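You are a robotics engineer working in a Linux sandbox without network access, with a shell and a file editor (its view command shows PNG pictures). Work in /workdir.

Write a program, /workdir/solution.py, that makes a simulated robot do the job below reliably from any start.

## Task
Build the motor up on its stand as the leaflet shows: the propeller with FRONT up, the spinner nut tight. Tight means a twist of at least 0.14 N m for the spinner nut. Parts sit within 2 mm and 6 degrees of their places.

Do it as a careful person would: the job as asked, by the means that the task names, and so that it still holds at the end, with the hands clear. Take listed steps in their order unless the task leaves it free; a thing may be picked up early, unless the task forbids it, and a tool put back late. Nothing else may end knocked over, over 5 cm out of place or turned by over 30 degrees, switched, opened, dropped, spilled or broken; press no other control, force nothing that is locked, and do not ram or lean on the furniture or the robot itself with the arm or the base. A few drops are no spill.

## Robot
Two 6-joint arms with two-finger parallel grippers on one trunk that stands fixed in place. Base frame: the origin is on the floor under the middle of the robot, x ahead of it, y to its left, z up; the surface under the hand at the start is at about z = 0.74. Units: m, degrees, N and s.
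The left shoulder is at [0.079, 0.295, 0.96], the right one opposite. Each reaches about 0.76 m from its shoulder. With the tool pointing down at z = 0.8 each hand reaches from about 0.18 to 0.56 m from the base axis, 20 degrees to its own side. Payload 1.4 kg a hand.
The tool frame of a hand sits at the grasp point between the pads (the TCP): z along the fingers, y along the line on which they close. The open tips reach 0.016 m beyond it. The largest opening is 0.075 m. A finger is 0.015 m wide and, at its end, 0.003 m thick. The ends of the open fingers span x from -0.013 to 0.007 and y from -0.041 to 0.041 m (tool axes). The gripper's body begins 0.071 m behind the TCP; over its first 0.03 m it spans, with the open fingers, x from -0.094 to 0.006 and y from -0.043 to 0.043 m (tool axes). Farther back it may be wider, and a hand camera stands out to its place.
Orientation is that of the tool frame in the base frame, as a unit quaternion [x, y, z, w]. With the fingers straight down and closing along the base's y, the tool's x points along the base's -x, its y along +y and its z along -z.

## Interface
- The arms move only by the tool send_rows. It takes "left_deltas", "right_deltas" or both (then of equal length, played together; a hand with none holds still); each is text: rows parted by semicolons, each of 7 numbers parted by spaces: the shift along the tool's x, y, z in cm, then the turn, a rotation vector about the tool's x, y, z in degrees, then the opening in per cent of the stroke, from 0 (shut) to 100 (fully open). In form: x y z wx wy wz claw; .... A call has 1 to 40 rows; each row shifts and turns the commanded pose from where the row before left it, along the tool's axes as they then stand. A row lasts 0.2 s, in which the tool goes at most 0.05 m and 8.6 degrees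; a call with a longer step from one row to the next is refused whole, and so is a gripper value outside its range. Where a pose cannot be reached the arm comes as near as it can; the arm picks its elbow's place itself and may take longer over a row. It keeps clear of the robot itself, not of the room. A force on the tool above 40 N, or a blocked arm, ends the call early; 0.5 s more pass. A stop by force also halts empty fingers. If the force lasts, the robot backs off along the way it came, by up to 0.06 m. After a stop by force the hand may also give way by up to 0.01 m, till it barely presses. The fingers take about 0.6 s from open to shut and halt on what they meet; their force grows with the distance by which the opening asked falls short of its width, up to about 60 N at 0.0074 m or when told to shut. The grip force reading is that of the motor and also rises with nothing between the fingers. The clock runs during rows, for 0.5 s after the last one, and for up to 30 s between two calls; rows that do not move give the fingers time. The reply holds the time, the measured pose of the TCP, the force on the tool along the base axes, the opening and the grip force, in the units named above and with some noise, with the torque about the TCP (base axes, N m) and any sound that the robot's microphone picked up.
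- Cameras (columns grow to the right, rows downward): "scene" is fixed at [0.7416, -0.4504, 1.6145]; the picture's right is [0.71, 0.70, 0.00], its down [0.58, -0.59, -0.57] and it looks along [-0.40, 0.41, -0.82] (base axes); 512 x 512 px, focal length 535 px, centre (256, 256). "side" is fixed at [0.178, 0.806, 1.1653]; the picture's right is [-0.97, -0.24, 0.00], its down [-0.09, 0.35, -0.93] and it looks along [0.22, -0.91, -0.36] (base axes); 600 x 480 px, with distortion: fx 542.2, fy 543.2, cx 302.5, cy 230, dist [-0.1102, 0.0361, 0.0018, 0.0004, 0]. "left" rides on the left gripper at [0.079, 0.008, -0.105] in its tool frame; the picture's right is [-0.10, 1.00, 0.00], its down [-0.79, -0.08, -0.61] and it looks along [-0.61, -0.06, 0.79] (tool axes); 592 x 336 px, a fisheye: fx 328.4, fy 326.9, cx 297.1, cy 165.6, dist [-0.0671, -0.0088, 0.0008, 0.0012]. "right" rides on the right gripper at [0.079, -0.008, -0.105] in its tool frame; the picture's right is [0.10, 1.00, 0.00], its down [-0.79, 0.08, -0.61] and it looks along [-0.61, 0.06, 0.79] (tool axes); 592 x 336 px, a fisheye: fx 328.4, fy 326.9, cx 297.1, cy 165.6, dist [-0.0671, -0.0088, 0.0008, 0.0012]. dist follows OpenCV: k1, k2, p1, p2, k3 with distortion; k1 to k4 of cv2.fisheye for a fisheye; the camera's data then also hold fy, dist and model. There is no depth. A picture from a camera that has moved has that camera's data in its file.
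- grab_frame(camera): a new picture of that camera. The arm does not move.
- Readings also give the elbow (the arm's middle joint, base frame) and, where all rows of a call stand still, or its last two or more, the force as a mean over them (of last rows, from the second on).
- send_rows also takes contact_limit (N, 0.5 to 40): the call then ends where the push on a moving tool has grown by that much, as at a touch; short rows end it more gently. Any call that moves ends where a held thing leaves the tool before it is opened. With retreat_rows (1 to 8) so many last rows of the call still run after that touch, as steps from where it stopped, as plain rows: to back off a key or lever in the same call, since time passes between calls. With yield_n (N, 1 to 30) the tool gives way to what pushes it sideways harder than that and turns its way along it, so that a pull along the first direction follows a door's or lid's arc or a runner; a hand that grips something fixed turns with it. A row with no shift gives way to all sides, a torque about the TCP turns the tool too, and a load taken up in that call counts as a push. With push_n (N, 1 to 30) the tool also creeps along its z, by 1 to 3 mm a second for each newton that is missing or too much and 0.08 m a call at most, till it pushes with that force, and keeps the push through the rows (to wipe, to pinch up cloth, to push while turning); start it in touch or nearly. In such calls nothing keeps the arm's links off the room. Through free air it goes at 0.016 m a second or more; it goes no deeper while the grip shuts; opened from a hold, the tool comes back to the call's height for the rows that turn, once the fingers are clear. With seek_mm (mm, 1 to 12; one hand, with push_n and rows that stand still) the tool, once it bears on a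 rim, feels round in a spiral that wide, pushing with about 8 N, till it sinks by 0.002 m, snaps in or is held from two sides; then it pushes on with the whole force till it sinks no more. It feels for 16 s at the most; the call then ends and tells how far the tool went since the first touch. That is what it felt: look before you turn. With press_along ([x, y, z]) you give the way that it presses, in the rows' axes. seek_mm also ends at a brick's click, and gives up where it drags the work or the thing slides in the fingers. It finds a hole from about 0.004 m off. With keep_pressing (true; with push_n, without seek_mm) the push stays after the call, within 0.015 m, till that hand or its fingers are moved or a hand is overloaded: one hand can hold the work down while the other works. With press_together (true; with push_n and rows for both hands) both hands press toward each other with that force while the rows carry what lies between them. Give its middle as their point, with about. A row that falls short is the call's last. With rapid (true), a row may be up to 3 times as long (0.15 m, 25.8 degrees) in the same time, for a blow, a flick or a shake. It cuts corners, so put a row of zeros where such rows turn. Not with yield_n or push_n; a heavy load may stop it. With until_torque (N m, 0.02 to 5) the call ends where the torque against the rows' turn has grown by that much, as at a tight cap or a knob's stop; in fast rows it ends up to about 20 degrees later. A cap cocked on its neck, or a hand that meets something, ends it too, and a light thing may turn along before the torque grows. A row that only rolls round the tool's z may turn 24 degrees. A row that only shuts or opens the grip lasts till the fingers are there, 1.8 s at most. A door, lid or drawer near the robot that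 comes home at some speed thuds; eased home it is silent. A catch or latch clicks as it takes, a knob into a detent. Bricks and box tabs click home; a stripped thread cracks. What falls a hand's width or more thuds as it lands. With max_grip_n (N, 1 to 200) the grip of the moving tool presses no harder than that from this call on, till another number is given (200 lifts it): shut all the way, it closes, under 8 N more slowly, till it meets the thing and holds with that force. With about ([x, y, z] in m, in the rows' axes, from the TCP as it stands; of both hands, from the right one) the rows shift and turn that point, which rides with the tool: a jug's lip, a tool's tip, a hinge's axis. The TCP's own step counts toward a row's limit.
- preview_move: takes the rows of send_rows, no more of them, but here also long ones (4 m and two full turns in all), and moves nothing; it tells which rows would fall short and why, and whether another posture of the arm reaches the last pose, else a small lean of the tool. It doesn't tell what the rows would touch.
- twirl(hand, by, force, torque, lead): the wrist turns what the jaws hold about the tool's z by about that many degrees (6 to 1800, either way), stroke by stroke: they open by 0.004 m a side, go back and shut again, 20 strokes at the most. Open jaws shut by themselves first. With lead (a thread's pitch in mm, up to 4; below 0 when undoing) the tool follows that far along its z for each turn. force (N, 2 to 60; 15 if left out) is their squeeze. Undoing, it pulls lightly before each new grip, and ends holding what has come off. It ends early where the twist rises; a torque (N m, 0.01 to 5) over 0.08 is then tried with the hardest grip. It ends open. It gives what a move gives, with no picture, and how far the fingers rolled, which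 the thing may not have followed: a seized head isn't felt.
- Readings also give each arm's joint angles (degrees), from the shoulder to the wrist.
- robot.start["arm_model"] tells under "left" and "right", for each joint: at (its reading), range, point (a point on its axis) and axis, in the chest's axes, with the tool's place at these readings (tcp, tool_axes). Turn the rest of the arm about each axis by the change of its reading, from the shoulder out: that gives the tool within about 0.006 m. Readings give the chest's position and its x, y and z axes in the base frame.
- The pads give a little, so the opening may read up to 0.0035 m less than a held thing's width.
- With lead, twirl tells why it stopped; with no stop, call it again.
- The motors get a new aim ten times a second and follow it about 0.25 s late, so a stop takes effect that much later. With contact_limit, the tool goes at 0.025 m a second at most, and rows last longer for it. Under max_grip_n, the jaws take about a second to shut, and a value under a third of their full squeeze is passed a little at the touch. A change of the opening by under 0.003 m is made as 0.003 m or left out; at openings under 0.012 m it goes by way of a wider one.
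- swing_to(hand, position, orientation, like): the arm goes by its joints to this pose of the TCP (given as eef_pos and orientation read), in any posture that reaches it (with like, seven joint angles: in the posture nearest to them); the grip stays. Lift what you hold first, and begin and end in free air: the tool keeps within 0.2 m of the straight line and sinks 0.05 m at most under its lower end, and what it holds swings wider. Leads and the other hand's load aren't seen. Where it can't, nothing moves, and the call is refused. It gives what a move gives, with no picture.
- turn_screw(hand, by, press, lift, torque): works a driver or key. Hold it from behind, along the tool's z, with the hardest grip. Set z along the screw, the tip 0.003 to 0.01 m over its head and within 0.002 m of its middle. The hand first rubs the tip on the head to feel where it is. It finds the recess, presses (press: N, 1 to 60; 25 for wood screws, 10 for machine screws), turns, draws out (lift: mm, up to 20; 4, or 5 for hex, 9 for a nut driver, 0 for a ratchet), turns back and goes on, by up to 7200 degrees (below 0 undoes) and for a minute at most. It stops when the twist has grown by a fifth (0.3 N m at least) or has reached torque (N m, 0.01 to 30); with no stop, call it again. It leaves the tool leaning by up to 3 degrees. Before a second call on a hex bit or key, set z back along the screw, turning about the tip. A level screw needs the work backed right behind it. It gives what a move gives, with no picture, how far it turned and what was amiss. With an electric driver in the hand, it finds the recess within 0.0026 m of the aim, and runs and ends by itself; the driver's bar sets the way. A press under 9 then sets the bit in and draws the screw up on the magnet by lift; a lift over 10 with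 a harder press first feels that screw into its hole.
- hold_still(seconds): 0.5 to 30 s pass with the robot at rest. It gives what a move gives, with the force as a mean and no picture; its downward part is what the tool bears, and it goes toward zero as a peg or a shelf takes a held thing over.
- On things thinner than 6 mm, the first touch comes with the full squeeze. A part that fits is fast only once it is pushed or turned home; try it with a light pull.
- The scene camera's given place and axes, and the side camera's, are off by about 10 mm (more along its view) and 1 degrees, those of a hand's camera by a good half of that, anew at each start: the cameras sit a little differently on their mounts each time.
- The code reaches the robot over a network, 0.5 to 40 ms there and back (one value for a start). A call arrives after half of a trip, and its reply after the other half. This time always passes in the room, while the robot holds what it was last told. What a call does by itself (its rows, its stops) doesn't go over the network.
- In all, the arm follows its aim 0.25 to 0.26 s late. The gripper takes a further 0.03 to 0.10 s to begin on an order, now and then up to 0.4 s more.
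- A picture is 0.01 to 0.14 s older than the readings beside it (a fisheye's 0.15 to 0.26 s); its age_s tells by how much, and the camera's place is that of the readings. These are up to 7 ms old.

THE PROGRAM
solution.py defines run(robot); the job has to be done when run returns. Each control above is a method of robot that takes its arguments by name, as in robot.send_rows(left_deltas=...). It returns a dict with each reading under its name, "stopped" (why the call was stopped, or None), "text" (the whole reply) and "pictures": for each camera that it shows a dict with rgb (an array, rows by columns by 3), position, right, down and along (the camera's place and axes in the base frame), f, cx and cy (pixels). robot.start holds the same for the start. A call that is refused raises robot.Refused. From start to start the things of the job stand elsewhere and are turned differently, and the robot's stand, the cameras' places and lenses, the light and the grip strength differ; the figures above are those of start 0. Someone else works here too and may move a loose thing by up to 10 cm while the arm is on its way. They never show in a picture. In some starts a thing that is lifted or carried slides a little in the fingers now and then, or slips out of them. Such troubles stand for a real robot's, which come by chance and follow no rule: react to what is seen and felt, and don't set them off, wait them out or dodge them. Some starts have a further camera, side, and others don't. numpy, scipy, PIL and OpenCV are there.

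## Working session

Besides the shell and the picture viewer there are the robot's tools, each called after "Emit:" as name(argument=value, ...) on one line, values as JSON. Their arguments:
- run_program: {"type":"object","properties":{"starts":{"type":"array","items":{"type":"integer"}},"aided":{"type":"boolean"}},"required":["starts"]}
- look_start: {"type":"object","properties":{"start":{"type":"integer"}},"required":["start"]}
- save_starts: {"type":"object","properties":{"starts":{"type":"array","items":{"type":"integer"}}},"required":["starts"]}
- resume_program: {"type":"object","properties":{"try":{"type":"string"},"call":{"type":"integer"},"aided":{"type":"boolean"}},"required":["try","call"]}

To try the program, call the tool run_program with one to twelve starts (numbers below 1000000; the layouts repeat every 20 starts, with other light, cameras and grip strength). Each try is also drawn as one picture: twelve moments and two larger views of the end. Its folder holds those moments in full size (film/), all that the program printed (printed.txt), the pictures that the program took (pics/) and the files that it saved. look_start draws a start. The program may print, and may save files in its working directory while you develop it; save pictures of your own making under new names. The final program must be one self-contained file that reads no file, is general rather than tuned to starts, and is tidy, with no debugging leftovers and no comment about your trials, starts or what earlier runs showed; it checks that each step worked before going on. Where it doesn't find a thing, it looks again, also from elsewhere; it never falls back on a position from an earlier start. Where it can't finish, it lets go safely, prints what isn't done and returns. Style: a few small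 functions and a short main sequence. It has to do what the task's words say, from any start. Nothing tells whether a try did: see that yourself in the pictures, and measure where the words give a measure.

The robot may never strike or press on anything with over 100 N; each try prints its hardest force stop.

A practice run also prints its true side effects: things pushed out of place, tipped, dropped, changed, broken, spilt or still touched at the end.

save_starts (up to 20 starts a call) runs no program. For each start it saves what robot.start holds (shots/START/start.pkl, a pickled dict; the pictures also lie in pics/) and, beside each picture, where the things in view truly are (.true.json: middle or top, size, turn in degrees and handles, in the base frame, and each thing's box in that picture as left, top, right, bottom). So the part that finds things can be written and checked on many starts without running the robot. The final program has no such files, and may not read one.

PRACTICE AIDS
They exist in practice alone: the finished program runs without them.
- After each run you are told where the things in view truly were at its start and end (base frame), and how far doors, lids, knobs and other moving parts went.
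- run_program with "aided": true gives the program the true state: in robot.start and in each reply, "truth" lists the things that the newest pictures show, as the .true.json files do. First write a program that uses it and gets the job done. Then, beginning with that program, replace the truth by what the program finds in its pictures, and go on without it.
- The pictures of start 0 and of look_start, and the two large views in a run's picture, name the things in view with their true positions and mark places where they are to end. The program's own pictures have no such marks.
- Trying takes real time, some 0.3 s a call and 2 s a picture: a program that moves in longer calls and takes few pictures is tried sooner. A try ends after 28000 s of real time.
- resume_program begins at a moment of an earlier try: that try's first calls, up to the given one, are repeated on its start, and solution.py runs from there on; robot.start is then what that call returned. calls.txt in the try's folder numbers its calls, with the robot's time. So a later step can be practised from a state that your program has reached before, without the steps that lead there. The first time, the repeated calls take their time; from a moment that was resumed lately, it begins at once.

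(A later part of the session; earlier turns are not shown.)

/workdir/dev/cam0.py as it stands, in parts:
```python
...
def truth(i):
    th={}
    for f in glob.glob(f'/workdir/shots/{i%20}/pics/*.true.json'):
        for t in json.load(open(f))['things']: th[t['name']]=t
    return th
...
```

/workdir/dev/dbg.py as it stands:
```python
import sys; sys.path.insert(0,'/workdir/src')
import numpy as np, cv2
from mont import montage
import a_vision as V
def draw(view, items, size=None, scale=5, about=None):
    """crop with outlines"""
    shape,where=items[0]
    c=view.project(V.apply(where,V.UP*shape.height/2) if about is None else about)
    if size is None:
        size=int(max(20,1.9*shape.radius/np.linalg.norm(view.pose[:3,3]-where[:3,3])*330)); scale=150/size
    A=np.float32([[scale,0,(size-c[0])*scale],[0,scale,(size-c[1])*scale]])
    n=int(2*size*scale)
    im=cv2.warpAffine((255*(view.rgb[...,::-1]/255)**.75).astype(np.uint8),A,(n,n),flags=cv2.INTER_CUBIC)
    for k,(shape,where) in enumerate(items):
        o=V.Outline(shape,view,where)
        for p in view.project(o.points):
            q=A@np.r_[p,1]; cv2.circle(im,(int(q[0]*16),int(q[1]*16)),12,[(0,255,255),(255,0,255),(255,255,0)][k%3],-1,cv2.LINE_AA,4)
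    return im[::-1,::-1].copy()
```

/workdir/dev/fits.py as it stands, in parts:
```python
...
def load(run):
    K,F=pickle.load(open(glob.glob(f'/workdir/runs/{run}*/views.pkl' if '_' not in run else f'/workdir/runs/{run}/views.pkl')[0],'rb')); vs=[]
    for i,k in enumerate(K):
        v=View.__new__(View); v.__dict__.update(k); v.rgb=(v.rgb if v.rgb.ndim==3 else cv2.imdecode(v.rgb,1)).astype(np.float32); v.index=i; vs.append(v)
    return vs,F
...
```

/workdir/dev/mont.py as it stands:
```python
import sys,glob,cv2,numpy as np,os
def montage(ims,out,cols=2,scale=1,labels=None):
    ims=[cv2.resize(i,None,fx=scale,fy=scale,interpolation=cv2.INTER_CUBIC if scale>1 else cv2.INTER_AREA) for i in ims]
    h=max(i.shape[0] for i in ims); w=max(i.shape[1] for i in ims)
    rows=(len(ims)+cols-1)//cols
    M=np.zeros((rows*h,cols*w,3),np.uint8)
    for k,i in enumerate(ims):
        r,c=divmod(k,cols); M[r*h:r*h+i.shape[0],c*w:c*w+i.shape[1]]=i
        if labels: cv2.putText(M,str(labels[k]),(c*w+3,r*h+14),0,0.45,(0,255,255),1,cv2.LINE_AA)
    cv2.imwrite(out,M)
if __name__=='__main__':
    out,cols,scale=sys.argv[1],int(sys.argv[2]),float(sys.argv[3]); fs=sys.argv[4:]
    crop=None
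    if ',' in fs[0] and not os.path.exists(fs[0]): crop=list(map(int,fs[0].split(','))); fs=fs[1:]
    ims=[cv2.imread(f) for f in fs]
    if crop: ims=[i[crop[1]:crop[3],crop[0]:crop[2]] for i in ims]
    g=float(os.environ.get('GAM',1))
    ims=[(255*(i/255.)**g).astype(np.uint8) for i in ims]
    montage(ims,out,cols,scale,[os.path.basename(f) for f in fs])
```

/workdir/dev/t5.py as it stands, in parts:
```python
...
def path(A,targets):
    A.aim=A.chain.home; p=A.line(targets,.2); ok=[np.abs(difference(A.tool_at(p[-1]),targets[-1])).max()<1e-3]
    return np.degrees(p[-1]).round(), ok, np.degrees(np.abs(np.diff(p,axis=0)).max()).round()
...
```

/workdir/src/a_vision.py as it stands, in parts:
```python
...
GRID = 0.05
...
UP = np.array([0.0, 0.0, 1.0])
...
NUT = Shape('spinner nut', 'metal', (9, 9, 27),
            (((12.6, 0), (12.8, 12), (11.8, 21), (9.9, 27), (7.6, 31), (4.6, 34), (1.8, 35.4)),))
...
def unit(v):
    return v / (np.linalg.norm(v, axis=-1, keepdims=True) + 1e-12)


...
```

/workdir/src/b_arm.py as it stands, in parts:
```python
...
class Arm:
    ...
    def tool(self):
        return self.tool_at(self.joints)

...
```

```bash
cd /workdir && cat src/b_arm.py src/debug.py src/y0.py dev/build.sh dev/sum.sh
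```

```text
# ---------------------------------------------------------------- the arms

JOINTS = [0, 1, 3, 4, 5, 6]
FRICTION = np.radians([0.3, 0.75, 0.55, 0.42, 0.42, 0.38])    # how far each joint trails its aim
PLAY = np.radians([0.2, 0.08, 0.08, 0.08, 0.1, 0.1])          # and how far it may stand from its reading
STIFFNESS = np.array([80, 80, 80, 40, 10, 10])                # N m for each radian
LEAST_ELBOW = np.radians(32)
STROKE = 0.075


class Trouble(Exception):
    """A step did not work."""


class Kinematics:
    def __init__(self, model, chest):
        self.home = np.radians(model['at'])[JOINTS]
        self.limits = np.radians(np.array(model['range'])[JOINTS] + [3, -3])
        self.limits[2, 0] = LEAST_ELBOW
        self.points = np.array(model['point'])[JOINTS] + chest
        self.axes = unit(np.array(model['axis'])[JOINTS])
        self.tool = pose(model['tcp'] + chest, Rotation.from_matrix(np.transpose(model['tool_axes'])).as_matrix())

    def forward(self, joints):
        """The tool's pose and its Jacobian."""
        chain, axes, points = np.eye(4), [], []
        turns = Rotation.from_rotvec(self.axes * (joints - self.home)[:, None]).as_matrix()
        for turn, axis, point in zip(turns, self.axes, self.points):
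            axes.append(chain[:3, :3] @ axis)
            points.append(apply(chain, point))
            chain = chain @ pose(point - turn @ point, turn)
        tool = chain @ self.tool
        return tool, np.hstack([np.cross(axes, tool[:3, 3] - points), axes]).T

    def solve(self, target, joints):
        """The joints that come nearest to a pose, and whether they reach it."""
        weights = np.array([1, 1, 1, 0.15, 0.15, 0.15])
        for _ in range(40):
            tool, jacobian = self.forward(joints)
            miss, jacobian = difference(target, tool) * weights, jacobian * weights[:, None]
            if np.abs(miss).max() < 1e-5:
                return joints, True
            pull = jacobian.T @ miss
            jacobian = jacobian * np.where(pull > 0, joints < self.limits[:, 1], joints > self.limits[:, 0])
            step = np.linalg.solve(jacobian.T @ jacobian + 1e-5 * np.eye(6), jacobian.T @ miss)
            joints = np.clip(joints + step / max(1, np.abs(step).max() / 0.3), *self.limits.T)
        return joints, False


class Arm:
    """One arm, moved in the board's frame. Each picture of the grid improves its calibration."""

    def __init__(self, robot, side):
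        self.robot, self.side = robot, side
        ARMS.append(self)  #DBG
        self.chain = Kinematics(robot.start['arm_model'][side], np.array(robot.start['chest position']))
        self.base, self.offsets = pose(-UP * BOARD_HEIGHT), np.zeros(6)
        self.doubt = np.diag(np.r_[[0.03] * 6, 0.03, 0.03, 0.005, [0.01] * 3] ** 2)
        self.heading, self.opening = np.zeros(6), STROKE
        self.held = None    # the pose of a held part in the tool's frame
        self.read(robot.start)
        self.aim = self.joints
        self.commanded = self.chain.forward(self.joints)[0]
        view = View(robot.start['pictures'][side])
        self.mount = find_mount(view, inverse(self.commanded) @ view.pose, self.width)
        self.calibrate(view)

    def read(self, reply):
        self.reply, self.width = reply, reply[f'{self.side}_gripper_width']
        joints = np.radians(reply[f'{self.side}_joint angles'])[JOINTS]
        tool, jacobian = self.chain.forward(joints)
        self.joints = joints + np.linalg.pinv(jacobian[:3]) @ (reply[f'{self.side}_eef_pos'] - tool[:3, 3])

    def tool_at(self, joints):
        return self.base @ self.chain.forward(joints + self.offsets)[0]

    @property
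    def tool(self):
        return self.tool_at(self.joints)

    @property
    def part(self):
        return self.tool @ self.held

    def holding(self, where):
        """The tool's pose that puts the held part there."""
        return where @ inverse(self.held)

    def joints_for(self, target, near):
        self.chain.limits += self.offsets[:, None]
        joints, reached = self.chain.solve(inverse(self.base) @ target, near + self.offsets)
        self.chain.limits -= self.offsets[:, None]
        return joints - self.offsets, reached

    def reaches(self, *targets):
        return all(self.joints_for(target, self.chain.home)[1] for target in targets)

    @property
    def shoulder(self):
        return apply(self.base, self.chain.points[0])

    @property
    def drift(self):
        """How far the tool is from where the robot reads it."""
        return (self.tool - self.chain.forward(self.joints)[0])[:3, 3]

    @property
    def twist(self):
        return self.reply[f'{self.side}_ft_torque'][2]

    def bearing(self, point):
        x, y = (point - self.shoulder)[:2]
        return np.degrees(np.arctan2(y, x))

    def calibrate(self, view):
        """Places a picture by the grid and lets a Kalman filter learn the arm's errors from it."""
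        tool = self.tool
        lever = np.cross(np.eye(3), tool[:3, 3] - self.shoulder).T
        slope = np.hstack([self.chain.forward(self.joints + self.offsets)[1],
                           np.block([[np.eye(3), lever], [np.zeros((3, 3)), np.eye(3)]])])
        expected = slope @ self.doubt @ slope.T
        view.pose = tool @ self.mount
        information = fit_grid(view, tool[:3, 3], rough=np.trace(expected[3:, 3:]) > 0.02 ** 2)
        if information is not None:
            miss = difference(view.pose @ inverse(self.mount), tool)
            noise = 4 * np.linalg.inv(information) + np.diag(np.r_[[1e-4] * 3, [1e-3] * 3] ** 2)
            gain = self.doubt @ slope.T @ np.linalg.inv(expected + noise)
            change = gain @ miss
            self.doubt = self.doubt - gain @ slope @ self.doubt
            self.offsets = self.offsets + change[:6]
            self.base = moved(self.base, change[6:9], change[9:], self.shoulder)
            log('  grid', self.side, view.stats[:2], 'miss', mmdeg(miss), 'sd', np.sqrt(np.diag(noise))[:3] * 1e3)  #DBG
        else:  #DBG
            log('  NO GRID', self.side, getattr(view, 'stats', None))  #DBG
        view.pose = self.tool @ self.mount
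        view.grippers = [(self.tool, self.width)]
        keep(view, self)  #DBG
        return view

    def look(self):
        reply = self.robot.grab_frame(camera=self.side)
        note_truth(reply)  #DBG
        return self.calibrate(View(reply['pictures'][self.side]))

    def send(self, commands, **options):
        """Sends joint positions as rows and waits for the arm to come to rest."""
        rows = []
        for joints in [*commands, commands[-1], commands[-1]]:
            step = difference(inverse(self.commanded) @ self.chain.forward(joints)[0], np.eye(4))
            step /= max(1, np.linalg.norm(step[:3]) / 0.049, np.linalg.norm(step[3:]) / np.radians(8.4))
            shift, turn = np.round(step[:3] * 100, 2), np.round(np.degrees(step[3:]), 1)
            self.commanded = self.commanded @ pose(shift / 100, np.radians(turn))
            rows.append(' '.join(f'{v:.2f}' for v in (*shift, *turn, 100 * self.opening / STROKE)))
        self.doubt[:6, :6] += np.diag(PLAY ** 2)
        for first in range(0, len(rows), 40):
            self.read(self.robot.send_rows(**{f'{self.side}_deltas': '; '.join(rows[first:first + 40])}, **options))
            log_move(self, len(rows), options)  #DBG
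            if self.reply['stopped']:
                log('STOPPED', self.reply['text'].split('\n')[-3:], self.reply['stopped'])  #DBG
                self.aim, self.heading = self.joints, np.zeros(6)
                self.catch_up(1)
                raise Trouble(self.reply['stopped'])

    def catch_up(self, share):
        """In free air: lets the next move make up for a share of what the last one missed."""
        self.commanded = self.chain.forward(self.aim + self.heading * FRICTION + share * (self.joints - self.aim))[0]

    def line(self, targets, speed):
        """Joint positions, one a row, along straight lines through the poses."""
        path = [self.aim]
        for target in targets:
            start = self.tool_at(path[-1])
            way = difference(target, start)
            count = int(max(np.linalg.norm(way[:3]) / (0.2 * speed), np.linalg.norm(way[3:]) / 0.1)) + 1
            for share in np.arange(1, count + 1) / count:
                path.append(self.joints_for(moved(start, way[:3] * share, way[3:] * share), path[-1])[0])
        return path[1:]

    def move(self, *targets, speed=0.15, **options):
        """Goes along straight lines, each joint's aim leading it by its friction."""
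        commands = []
        for joints in self.line(targets, speed):
            self.heading = np.clip(self.heading + 6 * (joints - self.aim) / FRICTION, -1, 1)
            self.aim = joints
            commands.append(joints + self.heading * FRICTION)
        self.send(commands, **options)

    def wiggle(self, target, speed=0.05, size=2.3, press=0):
        """Goes a short way while shaking the joints less and less, which frees them of their friction.

        Once there, the fingertips press down with so many newtons.
        """
        path = self.line([target], speed)
        sizes = np.r_[[size] * len(path), np.linspace(size, 0.8, 7), 0]
        shaking = np.outer(sizes * (-1) ** np.arange(len(sizes))[::-1], FRICTION * [1, -1, 1, -1, 1, 1])
        tool, jacobian = self.chain.forward(path[-1])
        give = np.r_[-UP, np.cross(tool[:3, :3] @ TIP, -UP)] @ jacobian / STIFFNESS
        pressing = np.outer(ramp(np.arange(len(sizes)), len(path) - 1, len(path) + 2), press * give)
        self.aim, self.heading = path[-1], np.zeros(6)
        self.send(np.array(path + path[-1:] * 8) + shaking + pressing)

    def settle(self, target, tries=1):
        """Goes a short way through free air, as exactly as it can."""
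        for _ in range(tries):
            self.wiggle(target)
            miss = difference(self.tool, target)[:3]
            self.catch_up(np.clip(np.linalg.norm(miss) / (3 * MM), 0.3, 1))
            if np.abs(miss).max() < 0.8 * MM:
                break

    def grip(self, opening, **options):
        """Opens or shuts the fingers and waits until they are there or press on something."""
        self.opening = min(opening, STROKE)
        for _ in range(3):
            self.send([self.aim + self.heading * FRICTION], **options)
            if abs(self.width - self.opening) < 2 * MM or (not opening and self.reply[f'{self.side}_finger_force'] > 10):
                break
import pickle, time, sys  #DBG
np.set_printoptions(precision=2, suppress=True, linewidth=200)  #DBG
KEPT, TRUTH, LOGF, FITS = [], {}, [], []  #DBG
def log(*a):  #DBG
    if not LOGF: LOGF.append(open('log.txt', 'w'))  #DBG
    print(*[round(float(x), 3) if isinstance(x, (float, np.floating)) else x for x in a], file=LOGF[0], flush=True)  #DBG
def mmdeg(d): return np.r_[d[:3] * 1e3, np.degrees(d[3:])]  #DBG
def note_truth(r):  #DBG
    for t in r.get('truth', []): TRUTH[t['name']] = t  #DBG
def keep(view, arm):  #DBG
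    view.index = len(KEPT); log('  view', view.index)  #DBG
    KEPT.append(dict(rgb=view.rgb.astype(np.uint8), pose=view.pose, focal=view.focal, centre=view.centre, lens=view.lens, grippers=view.grippers, on_grid=view.on_grid, side=arm.side, mount=arm.mount, motors=arm.joints, truth=dict(TRUTH), t=arm.reply['t']))  #DBG
def log_move(arm, n, options):  #DBG
    r, s = arm.reply, arm.side  #DBG
    extra = [l for l in r['text'].split('\n') if not l.startswith(('t:', 'left_', 'right_', 'chest', 'left joints', 'right joints'))]  #DBG
    log('  t', r['t'], s[0], n, sys._getframe(2).f_code.co_name, options or '', 'at', arm.tool[:3, 3] * 1e3, 'err', mmdeg(difference(arm.tool, arm.tool_at(arm.aim))), 'F', r.get(s + '_mean force', r[s + '_wrist_force']), 'M', r[s + '_ft_torque'], 'w', arm.width * 1e3, r[s + '_finger_force'], extra or '')  #DBG
NAMES = {'stand': 'motor stand', 'stator': 'wound stator', 'bell': 'motor bell', 'drive hub': 'drive hub', 'backplate': 'spinner backplate', 'propeller': 'large propeller', 'washer': 'propeller washer', 'spinner nut': 'spinner nut'}  #DBG
ARMS = []  #DBG
def true_place(shape):  #DBG
    if NAMES[shape.name] not in TRUTH or 'motor board' not in TRUTH: return None  #DBG
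    t, b = TRUTH[NAMES[shape.name]], np.array(TRUTH['motor board']['centre'][:2])  #DBG
    drift = (ARMS[0].tool - ARMS[0].chain.forward(ARMS[0].joints)[0])[:2, 3]  #DBG
    return np.r_[np.array(t['centre'][:2]) + np.round((b + drift) / GRID) * GRID - b, t['foot_top_z'][0] - .752], t['tilt'], t['yaw']  #DBG
def log_fit(tag, shape, views, where, fit):  #DBG
    FITS.append((tag, shape.name, [v.index for v in views], where, fit))  #DBG
    t = true_place(shape)  #DBG
    log(' FIT', tag, shape.name, [v.index for v in views], (where[:3, 3] * 1e3).round(1), 'tilt', np.degrees(where[:2, 2]).round(), 'fit', fit, *(('ERR', ((where[:3, 3] - t[0]) * 1e3).round(1), 'true tilt', t[1], 'yaw', t[2]) if t else ()))  #DBG
def dump():  #DBG
    for k in KEPT: k['rgb'] = cv2.imencode('.png', k['rgb'])[1]  #DBG
    pickle.dump((KEPT, FITS), open('views.pkl', 'wb'))  #DBG


def revive(robot, run, index):
    """Rebuilds a bench from an earlier run's views."""
    K, F = pickle.load(open(f'/workdir/runs/{run}/views.pkl', 'rb'))
    for h in ('left', 'right'):
        if h not in robot.start['pictures']: robot.start['pictures'][h] = robot.grab_frame(camera=h)['pictures'][h]
    global find_mount
    last = {k['side']: k for k in K[:index + 1]}
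    mounts = [last['left']['mount'], last['right']['mount']]
    find_mount = lambda *a: mounts.pop(0)
    bench = Bench(robot)
    TRUTH.update(K[index]['truth'])
    for arm in bench.arms:
        k = last[arm.side]
        e = (k['pose'] - arm.tool_at(k['motors']) @ arm.mount)[:2, 3]
        arm.base[:2, 3] += np.round(e / GRID) * GRID
        arm.opening = 0 if arm.reply[arm.side + '_finger_force'] > 10 else arm.width
    shapes = {s.name: s for s in [STAND] + [t.shape for t in STEPS]}
    held = None
    for tag, name, idx, w, f in F:
        if max(idx) > index: break
        if tag in ('find', 'ready'): bench.places[shapes[name]] = w
        if name == 'stand': bench.axis = bench.places.pop(STAND)[:3, 3]
        if tag == 'gripped': held = K[idx[0]]['mount'] @ inverse(K[idx[0]]['pose']) @ w
        if tag == 'seated': bench.places.pop(shapes[name], None); bench.axis[:2] += (w[:2, 3] - bench.axis[:2]) * .5
    bench.busy = getattr(bench, K[index]['side'])
    bench.blades = yaw_on_stand(bench, bench.right, PROPELLER)
    return bench, held
#!/bin/sh
cd /workdir/src && cat a_vision.py debug.py b_arm.py "$@" > ../solution.py && python3 -m py_compile ../solution.py
#!/bin/sh
# sum.sh RUNPREFIX PATTERN
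for r in $(ls -dv /workdir/runs/$1*); do echo "== $(basename $r)"; grep -E "$2" $r/log.txt | sed 's/  */ /g; s/np.float64//g; s/true tilt/tt/; s/ tilt \[0. 0.\]//' | cut -c1-${3:-170}; done
```

```bash
cd /workdir && for r in $(ls -dv runs/022*); do echo "== $r"; awk '/GRIP spinner nut/{p=1} p{print} /SEAT spinner nut/{if(p)exit}' $r/log.txt | grep -E "GRIP|FIT (gripped|assumed|free|seated)|^held|SLID|land|ENTER|DOWN|SEAT|TROUBLE" | grep -v '^  t ' | sed 's/  */ /g; s/np.float64//g; s/true tilt/tt/; s/ tilt \[0. 0.\]//; s/spinner nut//' | cut -c1-150 | tail -12; done
```

```text
== runs/022_start0
land 1.122 1.209 [-0.15 1.05 3.57]
ENTER  [-4.32 0.85 2.91]
ENTER  [-4.6 0.71 3.3 ]
ENTER  [-4.57 0.8 3.13]
 FIT assumed  [78] [360.4 -47.3 139.6] tilt [ 1. -2.] fit [0.43 0.12] ERR [-1.6 5.7 5.6] tt 2 yaw -135.0
 FIT free  [78] [358.9 -47.5 132.7] tilt [ 8. -7.] fit [0.55 0.26] ERR [-3.1 5.5 -1.3] tt 2 yaw -135.0
SLID  -5.614 24.8
land 0.944 1.015 [-0.4 0.63 2.57]
ENTER  [ 3.69 1.06 -2.16]
DOWN [-0.7 0.87 -0.85]
 FIT seated  [81, 82] [362.2 -50.5 115.4] fit [0.26 0.38] ERR [-69.8 186.5 122.4] tt 99 yaw 47.0
SEAT  [ 1.18 -0.61 -9.57]
== runs/022_start1
GRIP  left 30 -4.176 -4.176 room 0.173
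 FIT gripped  [65] [535. 280.1 0. ] fit [ 0.54 -0.31] ERR [0. 0.1 0. ] tt 0 yaw -90.0
held [ 3.87 -0.24 20.46] 25.0
 FIT assumed  [66] [461.1 -47.8 145. ] tilt [ 0. -0.] fit [ 0.61 -0.32] ERR [-0.9 0.2 1. ] tt 0 yaw -127.0
 FIT free  [66] [462.3 -48.4 143.5] tilt [ 3. -3.] fit [ 0.73 -0.29] ERR [ 0.3 -0.4 -0.5] tt 0 yaw -127.0
SLID  -0.529 25.0
land 0.589 0.645 [1.21 0.15 4.33]
ENTER  [-0.43 0.55 -1.75]
DOWN [-0.67 0.43 -0.63]
 FIT seated  [68, 69] [461. -50.7 123.8] fit [0.57 0.51] ERR [ 1. -0.7 -1.2] tt 0 yaw -127.0
SEAT  [ 0.56 -0.49 -1.24]
== runs/022_start2
GRIP  left 15 -5.352 -5.352 room 0.099
 FIT gripped  [71] [435.4 279.8 0. ] fit [0.5 0.21] ERR [ 0.4 -0.2 0. ] tt 0 yaw -90.0
held [ 2.74 0.2 20.5 ] 24.8
 FIT assumed  [72] [360.2 -45.8 146.6] tilt [ 0. -1.] fit [0.67 0.07] ERR [0.2 1.2 0.6] tt 1 yaw -134.0
 FIT free  [72] [361.2 -47.3 145. ] tilt [-0. 0.] fit [0.81 0.1 ] ERR [ 1.2 -0.3 -1. ] tt 1 yaw -134.0
SLID  -0.647 24.8
land 0.767 0.701 [ 1.39 -0.4 6.01]
ENTER  [-0.41 0.61 -1.64]
DOWN [-0.68 0.42 -0.5 ]
 FIT seated  [74, 75] [360.3 -50.2 124.4] fit [0.67 0.53] ERR [ 0.3 -0.2 -0.6] tt 0 yaw -134.0
SEAT  [-0.5 -0.32 -0.61]
== runs/022_start3
GRIP  left 22 -3.355 -3.355 room 0.12
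 FIT gripped  [66] [470. 289.4 0. ] fit [0.49 0.06] ERR [0. 0.4 0. ] tt 0 yaw 121.0
held [ 2.34 0.03 20.25] 24.8
 FIT assumed  [67] [411.3 -47.5 143.5] tilt [ 1. -1.] fit [ 0.78 -0.19] ERR [-0.7 1.5 0.5] tt 1 yaw 79.0
 FIT free  [67] [412.2 -49. 141.8] tilt [ 3. -4.] fit [ 0.88 -0.19] ERR [ 0.2 0. -1.2] tt 1 yaw 79.0
SLID  -0.041 24.8
land 0.944 0.707 [-0.29 0.1 3.13]
ENTER  [ 0.09 -0. -1.29]
DOWN [-0.36 -0.74 -0.1 ]
 FIT seated  [70, 71] [411. -50.6 124.6] fit [0.68 0.46] ERR [ 0. 0.4 -0.4] tt 0 yaw 79.0
SEAT  [ 0.23 0.16 -0.4 ]
== runs/022_start5
GRIP  left 15 -4.972 -4.972 room 0.098
 FIT gripped  [63] [435. 284.4 0. ] fit [0.37 0.16] ERR [-0. 5.4 0. ] tt 0 yaw -90.0
held [ 2.43 4.84 20.87] 24.7
 FIT assumed  [64] [362. -47.4 145.6] tilt [ 0. -0.] fit [ 0.34 -0.04] ERR [3. 4.6 0.6] tt 0 yaw -136.0
 FIT free  [64] [360.1 -52.9 143.1] tilt [-0. 1.] fit [ 0.75 -0.1 ] ERR [ 1.1 -0.9 -1.9] tt 0 yaw -136.0
SLID  -0.25 24.7
land 0.589 0.578 [0.19 0.56 2.91]
ENTER  [-1.07 0.5 -0.56]
DOWN [0.05 0.33 0.66]
 FIT seated  [66, 67] [361.4 -49.4 117.2] fit [0.27 0.36] ERR [136.4 -45.4 125.2] tt 99 yaw -69.0
SEAT  [ 0.31 0.53 -7.78]
== runs/022_start7
GRIP  left 22 -6.549 -6.549 room 0.07
 FIT gripped  [75] [419.8 273.6 0. ] fit [0.55 0.13] ERR [-0.2 0.6 0. ] tt 0 yaw -144.0
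held [ 3.04 0.18 19.38] 25.0
 FIT assumed  [76] [362.5 -98.2 146.6] tilt [-0. -0.] fit [0.8 0.01] ERR [-0.5 0.8 0.6] tt 0 yaw 169.0
 FIT free  [76] [363. -99.8 145.2] tilt [ 2. -3.] fit [0.89 0.02] ERR [ 0. -0.8 -0.8] tt 0 yaw 169.0
SLID  0.007 25.0
land 0.678 0.166 [ 0.68 -0.14 4.98]
ENTER  [-0.48 0.24 -1.16]
DOWN [-0.67 -0.03 0.07]
 FIT seated  [78, 79] [ 360.7 -101.8 124.4] fit [0.7 0.59] ERR [ 0.7 -0.8 -0.6] tt 0 yaw 169.0
SEAT  [ 0. -0.96 -0.63]
== runs/022_start10
GRIP  left 15 17.506 17.506 room 0.101
 FIT gripped  [64] [434.4 426.4 0. ] fit [0.4 0.35] ERR [-0.6 -3.6 0. ] tt 0 yaw -90.0
held [ 5.75 -3.49 19.4 ] 24.6
 FIT assumed  [65] [359.1 101.9 147.2] tilt [ 0. -0.] fit [0.24 0.19] ERR [-3.9 -1.1 0.2] tt 0 yaw -144.0
 FIT free  [65] [370. 98.8 136.6] tilt [ 0. -10.] fit [0.59 0.08] ERR [ 7. -4.2 -10.4] tt 0 yaw -144.0
SLID  -0.592 24.6
land 1.122 1.075 [ 1.5 -0.65 4.05]
ENTER  [ 1.68 -1.13 -0.99]
DOWN [ 1.6 -0.79 0.58]
 FIT seated  [67, 68] [360.9 99.9 111.8] fit [0.13 0.47] ERR [-110.1 -28.1 117.8] tt 99 yaw -106.0
SEAT  [ 0.52 -0.69 -13.2 ]
== runs/022_start11
GRIP  left 15 16.182 16.182 room 0.189
 FIT gripped  [82] [523.7 462.3 0. ] fit [0.39 0.14] ERR [-0.3 0.3 0. ] tt 0 yaw -23.0
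held [-1.09 0.29 19.62] 24.8
 FIT assumed  [83] [460.7 104.7 149.2] tilt [-0. -0.] fit [ 0.63 -0.18] ERR [-0.3 0.7 0.2] tt 0 yaw -66.0
 FIT free  [83] [462.6 103.2 146. ] tilt [ 5. -3.] fit [ 0.81 -0.12] ERR [ 1.6 -0.8 -3. ] tt 0 yaw -66.0
SLID  -0.541 24.8
land 0.678 0.681 [ 0.09 -0.43 4.31]
ENTER  [-0.72 0.47 -1.16]
DOWN [-0.77 0.02 0. ]
 FIT seated  [87, 88] [460.4 100.2 124.6] fit [0.64 0.49] ERR [ 0.4 0.2 -0.4] tt 0 yaw -66.0
SEAT  [-0.17 -0.45 -0.45]
== runs/022_start12
GRIP  left 15 -5.777 -5.777 room 0.099
 FIT gripped  [64] [432.8 279.8 0. ] fit [0.35 0.13] ERR [-2.2 0.8 0. ] tt 0 yaw -90.0
held [ 4.03 0.35 19.75] 24.6
 FIT assumed  [65] [360.4 -48.7 146.4] tilt [ 0. -0.] fit [0.54 0.07] ERR [-0.6 2.3 0.4] tt 0 yaw -135.0
 FIT free  [65] [362.7 -52.6 143.7] tilt [ 2. -2.] fit [0.75 0.11] ERR [ 1.7 -1.6 -2.3] tt 0 yaw -135.0
SLID  0.691 24.6
land 0.678 0.308 [0.53 0.31 4.53]
ENTER  [ 0.88 -0.14 -0.01]
DOWN [ 0.47 -0.28 1.37]
 FIT seated  [67, 68] [361.1 -50.9 114.7] fit [0.25 0.4 ] ERR [-46.9 82.1 114.7] tt 0 yaw -115.0
SEAT  [ 0.35 -0.82 -10.29]
== runs/022_start14
GRIP  left 15 7.89 7.89 room 0.11
 FIT gripped  [74] [444.7 371.6 0. ] fit [0.36 0.14] ERR [-2.3 4.6 0. ] tt 0 yaw 132.0
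held [ 1.6 4.55 18.93] 24.7
 FIT assumed  [75] [360.4 1.6 145.4] tilt [ 0. -0.] fit [ 0.32 -0.08] ERR [2.4 4.6 0.4] tt 1 yaw 76.0
 FIT free  [75] [358.8 -4.5 143.7] tilt [ 3. -1.] fit [ 0.8 -0.13] ERR [ 0.8 -1.5 -1.3] tt 1 yaw 76.0
SLID  1.192 24.7
land 0.678 0.713 [-0.31 -0.16 2.96]
ENTER  [-0.37 -0.79 -0.06]
DOWN [ 1.49 -0.4 1.82]
 FIT seated  [77, 78] [359.4 1.6 120.2] fit [0.23 0.41] ERR [-11.6 99.6 120.2] tt 0 yaw 19.0
SEAT  [-1.02 1.65 -4.83]
== runs/022_start16
land 1.122 1.249 [2.46 0.22 7.97]
ENTER  [ 1.97 -0.03 6.45]
ENTER  [1.94 0.3 6.98]
ENTER  [2.06 0.06 6.89]
 FIT assumed  [68] [356.2 51.5 133.3] tilt [ 1. -1.] fit [0.15 0.18] ERR [-4.8 1.5 8.3] tt 1 yaw -8.0
 FIT free  [68] [363.7 47.7 112.4] tilt [ 3. -6.] fit [0.52 0.17] ERR [ 2.7 -2.3 -12.6] tt 1 yaw -8.0
SLID  -11.784 24.6
land 1.3 1.775 [-0.93 -0.07 3.76]
ENTER  [-3.26 -0.38 -4.29]
DOWN [-2.97 -0.23 -2.94]
 FIT seated  [69, 70] [360.6 50.4 124.9] fit [0.69 0.5 ] ERR [ 0.6 0.4 -0.1] tt 0 yaw -8.0
SEAT  [ 0.85 0.02 -0.13]
== runs/022_start19
GRIP  left 22 -11.391 -11.391 room 0.136
 FIT gripped  [64] [482.1 231.1 0. ] fit [0.46 0.17] ERR [-2.9 1.1 0. ] tt 0 yaw -90.0
held [ 6.2 0.35 19.27] 24.6
 FIT assumed  [65] [412.5 -97.4 150. ] tilt [-0. 0.] fit [0.55 0.03] ERR [-0.5 1.6 6. ] tt 0 yaw -129.0
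 FIT free  [65] [ 415. -101.5 147.9] tilt [ 3. -2.] fit [0.81 0.01] ERR [ 2. -2.5 3.9] tt 0 yaw -129.0
SLID  -0.147 24.6
land 1.122 1.18 [-1.29 0.15 -1.15]
ENTER  [-1.6 -0.58 -2.22]
DOWN [-2.29 0.14 -0.89]
 FIT seated  [68, 69] [ 410.8 -100.5 124.4] fit [0.64 0.68] ERR [ 0.8 -0.5 -0.6] tt 0 yaw -129.0
SEAT  [-0.1 -0.56 -0.64]
```

```bash
cd /workdir && cat dev/fits.py && grep -n "FIT gripped spinner" runs/022_start{0,5,10,14,16}/log.txt | cut -c1-200; grep -E "^held" runs/022_start*/log.txt | awk '{print}' | sed 's/runs.022_//; s/.log.txt//' | tr -s ' ' | column -c 200 | head -50
```

```text
"""python3 dev/fits.py RUN [all|fits|i,j,k] : draw fits or whole views"""
import sys,pickle,glob; sys.path.insert(0,'/workdir/dev')
from dbg import *
from a_vision import *
SH={s.name:s for s in (STAND,STATOR,BELL,HUB,BACKPLATE,PROPELLER,WASHER,NUT)}
def load(run):
    K,F=pickle.load(open(glob.glob(f'/workdir/runs/{run}*/views.pkl' if '_' not in run else f'/workdir/runs/{run}/views.pkl')[0],'rb')); vs=[]
    for i,k in enumerate(K):
        v=View.__new__(View); v.__dict__.update(k); v.rgb=(v.rgb if v.rgb.ndim==3 else cv2.imdecode(v.rgb,1)).astype(np.float32); v.index=i; vs.append(v)
    return vs,F
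if __name__=='__main__':
    vs,F=load(sys.argv[1]); what=sys.argv[2] if len(sys.argv)>2 else 'fits'
    if what[0].isdigit() or what=='all':
        idx=range(len(vs)) if what=='all' else [j for p in what.split(',') for j in (range(int(p.split('-')[0]),min(len(vs),int(p.split('-')[-1])+1)))]
        cols=2 if len(idx)<5 else 3 if len(idx)<13 else 4 if len(idx)<25 else 6
        montage([(255*(vs[i].rgb[::-1,::-1,::-1]/255)**.75).astype(np.uint8) for i in idx],'/workdir/view/a.png',cols,1500/cols/592,[f'{i}{vs[i].side[0]}' for i in idx])
    else:
        ims=[];lab=[]
        for tag,name,idx,w,f in F:
            if what=='fits' or what in tag+' '+name:
                for i in idx[-2:]: ims.append(draw(vs[i],[(SH[name],w)])); lab.append(f'{i} {tag} {f[0]:.2f} {f[1]:.2f}')
        cols=8 if len(ims)>15 else 5
        montage(ims,'/workdir/view/a.png',cols,5/cols,lab)
runs/022_start0/log.txt:388: FIT gripped spinner nut [64] [430.9 282.1   0. ] tilt [0. 0.] fit [0.4  0.13] ERR [-4.1  2.1  0. ] true tilt 0 yaw -90.0
runs/022_start0/log.txt:589: FIT gripped spinner nut [96] [ 445.8 -244.5    0. ] tilt [0. 0.] fit [0.34 0.54] ERR [ 4.8 -2.5  5. ] true tilt 102 yaw 66.0
runs/022_start5/log.txt:385: FIT gripped spinner nut [63] [435.  284.4   0. ] tilt [0. 0.] fit [0.37 0.16] ERR [-0.   5.4  0. ] true tilt 0 yaw -90.0
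runs/022_start10/log.txt:411: FIT gripped spinner nut [64] [434.4 426.4   0. ] tilt [0. 0.] fit [0.4  0.35] ERR [-0.6 -3.6  0. ] true tilt 0 yaw -90.0
runs/022_start10/log.txt:508: FIT gripped spinner nut [82] [470.9 129.1  13.1] tilt [-3. 20.] fit [0.26 0.62] ERR [-0.1  1.1 19.1] true tilt 99 yaw -106.0
runs/022_start10/log.txt:571: FIT gripped spinner nut [92] [472.7 123.3  -0.2] tilt [ 4. 15.] fit [0.37 0.51] ERR [-1.3 -7.7  8.8] true tilt 102 yaw -117.0
runs/022_start14/log.txt:441: FIT gripped spinner nut [74] [444.7 371.6   0. ] tilt [0. 0.] fit [0.36 0.14] ERR [-2.3  4.6  0. ] true tilt 0 yaw 132.0
runs/022_start14/log.txt:529: FIT gripped spinner nut [92] [372.1 -97.    0. ] tilt [0. 0.] fit [ 0.54 -0.15] ERR [0.1 1.  0. ] true tilt 0 yaw 19.0
runs/022_start16/log.txt:395: FIT gripped spinner nut [63] [417.9 398.7   0. ] tilt [0. 0.] fit [0.38 0.12] ERR [-3.1 -3.3  0. ] true tilt 0 yaw 47.0bash: column: command not found
```

```bash
cd /workdir && cat dev/dbg.py && cat > dev/n1.py <<'E'
import sys; sys.path.insert(0,'/workdir/dev')
from fits import *
ims=[];lab=[]
for s in (0,5,10,14,1):
    vs,F=load(f'022_start{s}')
    got=set()
    for tag,name,idx,w,f in F:
        if name=='spinner nut' and tag in('ready','gripped','assumed','free') and tag not in got:
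            got.add(tag); ims.append(draw(vs[idx[-1]],[(NUT,w)])); lab.append(f'{s} {tag} {f[0]:.2f} {f[1]:.2f}')
            if tag=='gripped': ims.append(draw(vs[idx[-1]],[(NUT,w)],nodraw=True) if 'nodraw' in draw.__code__.co_varnames else ims[-1]); lab.append('')
montage(ims,'/workdir/view/a.png',5,1,lab)
E
python3 dev/n1.py
```

```text
import sys; sys.path.insert(0,'/workdir/src')
import numpy as np, cv2
from mont import montage
import a_vision as V
def draw(view, items, size=None, scale=5, about=None):
    """crop with outlines"""
    shape,where=items[0]
    c=view.project(V.apply(where,V.UP*shape.height/2) if about is None else about)
    if size is None:
        size=int(max(20,1.9*shape.radius/np.linalg.norm(view.pose[:3,3]-where[:3,3])*330)); scale=150/size
    A=np.float32([[scale,0,(size-c[0])*scale],[0,scale,(size-c[1])*scale]])
    n=int(2*size*scale)
    im=cv2.warpAffine((255*(view.rgb[...,::-1]/255)**.75).astype(np.uint8),A,(n,n),flags=cv2.INTER_CUBIC)
    for k,(shape,where) in enumerate(items):
        o=V.Outline(shape,view,where)
        for p in view.project(o.points):
            q=A@np.r_[p,1]; cv2.circle(im,(int(q[0]*16),int(q[1]*16)),12,[(0,255,255),(255,0,255),(255,255,0)][k%3],-1,cv2.LINE_AA,4)
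    return im[::-1,::-1].copy()
```

View /workdir/view/a.png

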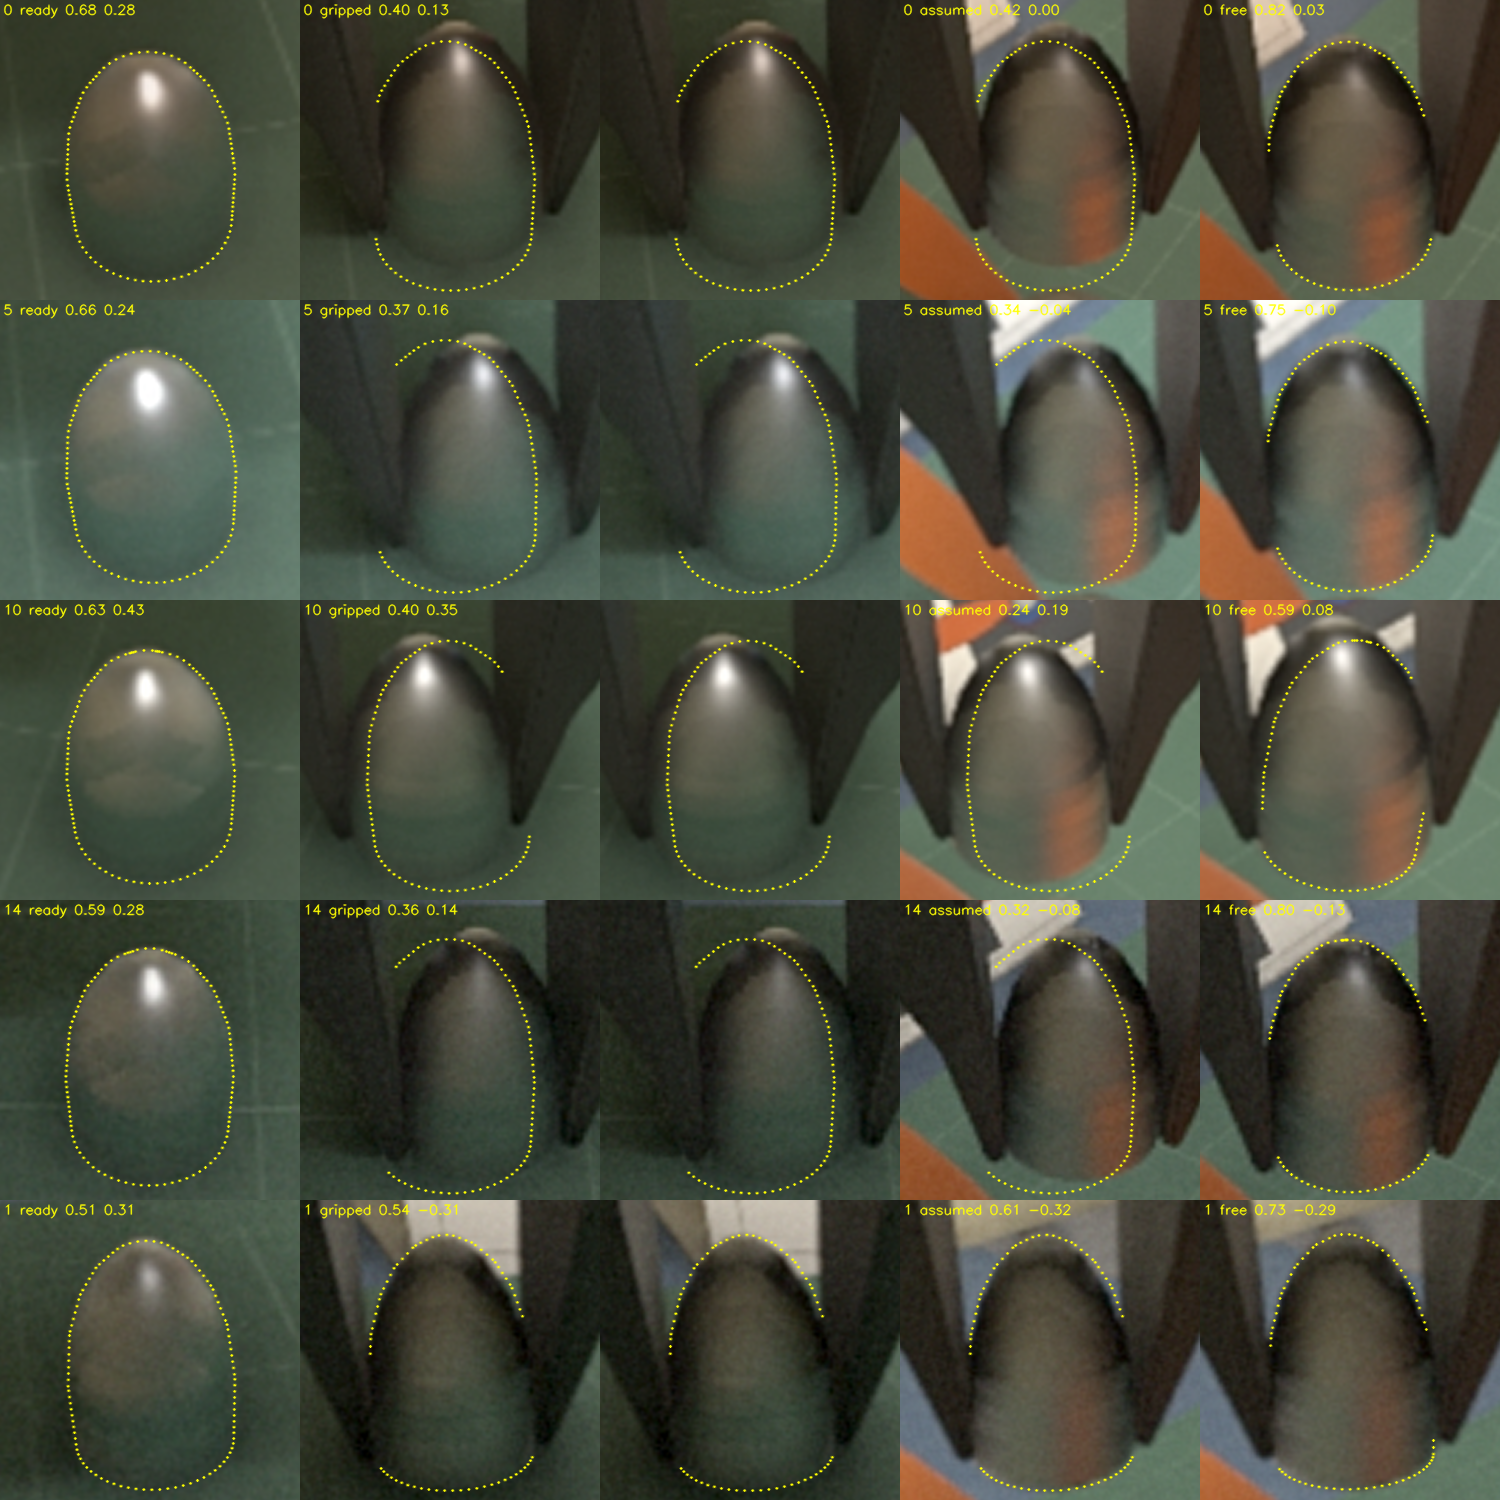

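```bash
cd /workdir && cat > dev/n2.py <<'E'
import sys,re; sys.path.insert(0,'/workdir/dev')
from fits import *
np.set_printoptions(precision=1,suppress=True,linewidth=200)
NAMES = {'stand': 'motor stand', 'stator': 'wound stator', 'bell': 'motor bell', 'drive hub': 'drive hub', 'backplate': 'spinner backplate', 'propeller': 'large propeller', 'washer': 'propeller washer', 'spinner nut': 'spinner nut'}
def true_at(v,name,near):
    t=v.truth[NAMES[name]]; b=np.array(v.truth['motor board']['centre'][:2])
    p=np.array(t['centre'][:2])-b; p+=np.round((near[:2]-p)/GRID)*GRID
    return np.r_[p,t['foot_top_z'][0]-.752],t['tilt']
if __name__=='__main__':
    R={}
    for r in sorted(glob.glob('/workdir/runs/022_*')):
        vs,F=load(r.split('/')[-1])
        for tag,name,idx,w,f in F:
            if tag=='locate': loc=w
            if tag=='ready': ready=w
            if tag=='gripped':
                v=vs[idx[0]]; tool=v.grippers[0][0]; p,tilt=true_at(v,name,w[:3,3])
                if tilt>3: continue
                y=tool[:3,1]; x=unit(np.cross(y,UP)); A=np.array([x,y])
                R.setdefault(name,[]).append(np.r_[A@(loc[:3,3]-p),A@(ready[:3,3]-p),A@(w[:3,3]-p),(p-tool[:3,3])@y,(w[:3,3]-tool[:3,3])@y]*1e3)
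    for n,a in R.items():
        a=np.array(a); print(n,len(a),'loc xy | ready xy | gripped xy | true held y, fit held y'); print(' mean',a.mean(0)); print(' sd  ',a.std(0)); print(' max ',np.abs(a).max(0))
E
OMP_NUM_THREADS=1 python3 dev/n2.py
```

```text
stator 12 loc xy | ready xy | gripped xy | true held y, fit held y
 mean [-0.1  0.1 -0.1  0.2  0.1  0.2 -0.2 -0. ]
 sd   [0.2 0.6 0.3 0.6 0.3 0.3 0.3 0.1]
 max  [0.5 1.3 0.8 1.1 0.8 0.7 0.7 0.2]
bell 13 loc xy | ready xy | gripped xy | true held y, fit held y
 mean [ 0.2  0.5  0.2  0.5  0.2  0.3 -0.3  0.1]
 sd   [0.3 0.6 0.3 0.7 0.3 0.3 0.3 0.1]
 max  [1.  2.1 0.8 2.4 1.1 0.7 0.7 0.4]
drive hub 12 loc xy | ready xy | gripped xy | true held y, fit held y
 mean [-0.2  0.2 -0.2  0.2  0.4  0.3 -0.2  0.1]
 sd   [0.3 0.2 0.3 0.2 0.3 0.2 0.2 0.1]
 max  [0.9 0.5 1.  0.5 0.9 0.8 0.6 0.4]
backplate 12 loc xy | ready xy | gripped xy | true held y, fit held y
 mean [ 0.1  0.2  0.   0.1  0.3 -0.1  0.1 -0. ]
 sd   [0.5 0.5 0.5 0.5 0.4 0.4 0.3 0.2]
 max  [1.  1.5 1.  1.4 1.1 1.1 0.7 0.4]
propeller 12 loc xy | ready xy | gripped xy | true held y, fit held y
 mean [-0.1 -0.1 -0.1 -0.   0.2  0.1  0.   0.1]
 sd   [0.3 0.6 0.4 0.6 0.5 0.3 0.3 0.1]
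 max  [0.8 1.2 0.9 1.2 1.4 0.7 0.5 0.4]
washer 7 loc xy | ready xy | gripped xy | true held y, fit held y
 mean [ 0.  -0.  -0.1 -0.   0.7  0.   0.   0.1]
 sd   [0.6 0.5 0.6 0.5 0.5 0.4 0.4 0.1]
 max  [1.3 1.  1.  1.  1.7 0.6 0.7 0.2]
spinner nut 14 loc xy | ready xy | gripped xy | true held y, fit held y
 mean [-0.   0.3  0.   0.3 -1.1  0.6 -0.1  0.5]
 sd   [0.3 0.6 0.3 0.6 1.7 2.2 0.3 2.1]
 max  [0.7 1.3 1.  1.2 4.3 5.4 0.6 4.8]
```

```bash
cd /workdir && for r in $(ls -dv runs/022*); do echo "== $r"; grep -E "^(GRIP|ENTER|land|SLID|TROUBLE)" $r/log.txt | awk '/^GRIP/{if(n)printf "%s:L%d/E%d%s ", n, l, e, s; n=substr($2,1,4); l=0; e=0; s=""} /^land/{l++} /^ENTER/{e++} /^SLID/{v=$(NF-1); if (v>1.2||v<-1.2) s=s "(" v ")"} /^TROUBLE/{s=s "!"} END{printf "%s:L%d/E%d%s\n", n,l,e,s}'; grep TWIST $r/log.txt | tail -3 | cut -c1-70; done
```

```text
== runs/022_start0
stat:L1/E1(-5.064) bell:L1/E1 driv:L1/E1 back:L1/E1 prop:L1/E1 wash:L1/E1 spin:L6/E16(4.252)(-5.614) spin:L1/E1 spin:L0/E0! spin:L0/E0! spin:L0/E0!!
== runs/022_start1
stat:L1/E1 bell:L1/E1 driv:L1/E1 back:L1/E1 prop:L1/E1 wash:L1/E1 spin:L1/E1
TWIST 24 0.14 0.05 49.3 25.3 None
TWIST 25 0.09 0.04 49.3 24.6 None
TWIST 26 0.28 -0.19 49.3 24.6 None
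== runs/022_start2
stat:L1/E1 bell:L0/E0!(-15.552) bell:L1/E1 driv:L1/E1 back:L1/E1 prop:L1/E1 wash:L1/E1 spin:L1/E1
TWIST 25 0.06 0.02 49.5 25.0 None
TWIST 26 0.13 -0.06 49.5 25.0 None
TWIST 27 0.3 -0.12 49.5 24.8 None
== runs/022_start3
stat:L1/E1(-2.005) bell:L1/E1 driv:L1/E1 back:L1/E1 prop:L1/E1 wash:L1/E1 spin:L1/E1
TWIST 25 0.07 -0.03 49.3 24.8 None
TWIST 26 0.24 -0.09 49.3 24.8 None
TWIST 27 0.32 -0.2 49.3 24.8 None
== runs/022_start5
stat:L1/E1 bell:L1/E1 driv:L1/E1 back:L1/E1 prop:L1/E1 wash:L1/E1 spin:L1/E1 spin:L0/E0! spin:L0/E0! spin:L0/E0! spin:L0/E0!!
== runs/022_start7
stat:L1/E1 bell:L0/E0! bell:L1/E1 driv:L1/E1 back:L1/E1 prop:L1/E1 wash:L1/E1 spin:L1/E1
TWIST 27 0.26 -0.09 49.3 24.6 None
TWIST 28 0.24 -0.07 49.3 24.6 None
TWIST 29 0.26 -0.15 49.3 25.0 None
== runs/022_start10
stat:L1/E1 bell:L1/E1(-2.271) driv:L1/E1 back:L1/E1 prop:L1/E1 wash:L1/E1 spin:L1/E1 spin:L1/E1(-2.613) spin:L1/E1 spin:L0/E0! spin:L0/E0!!
== runs/022_start11
stat:L1/E1 bell:L0/E0! bell:L1/E1 driv:L1/E1(-1.512) back:L1/E3 prop:L1/E1 wash:L1/E1 spin:L1/E1
TWIST 31 0.2 -0.2 49.4 24.8 None
TWIST 32 0.2 -0.19 49.4 24.8 None
TWIST 33 0.32 -0.27 49.4 24.8 None
== runs/022_start12
stat:L1/E1(-1.639) bell:L1/E1 driv:L1/E1 back:L1/E1 prop:L1/E1 wash:L1/E1 spin:L1/E1 spin:L1/E1
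TWIST 25 0.08 0.01 49.4 25.0 None
TWIST 26 0.23 -0.07 49.4 25.0 None
TWIST 27 0.35 -0.17 49.4 25.0 None
== runs/022_start14
stat:L1/E1 bell:L1/E1 driv:L1/E1 back:L1/E1 prop:L1/E1 wash:L1/E1 spin:L1/E1 spin:L1/E1
TWIST 24 0.06 -0.01 49.7 25.0 None
TWIST 25 0.06 0.07 49.7 24.9 None
TWIST 26 0.44 -0.27 49.7 24.7 None
== runs/022_start16
stat:L1/E1 bell:L1/E1 driv:L1/E1 back:L1/E1 prop:L1/E1 wash:L1/E1 spin:L3/E7(5.131)(2.615)(-11.784)
TWIST 25 0.08 -0.01 49.6 24.6 None
TWIST 26 0.17 -0.13 49.6 25.0 None
TWIST 27 0.33 -0.22 49.6 24.6 None
== runs/022_start19
stat:L1/E2 bell:L1/E1 driv:L1/E1 back:L1/E1 prop:L1/E1 wash:L1/E1 spin:L1/E1
TWIST 25 0.1 0.0 49.5 24.9 None
TWIST 26 0.22 -0.08 49.5 24.9 None
TWIST 27 0.31 -0.16 49.5 24.6 None
```

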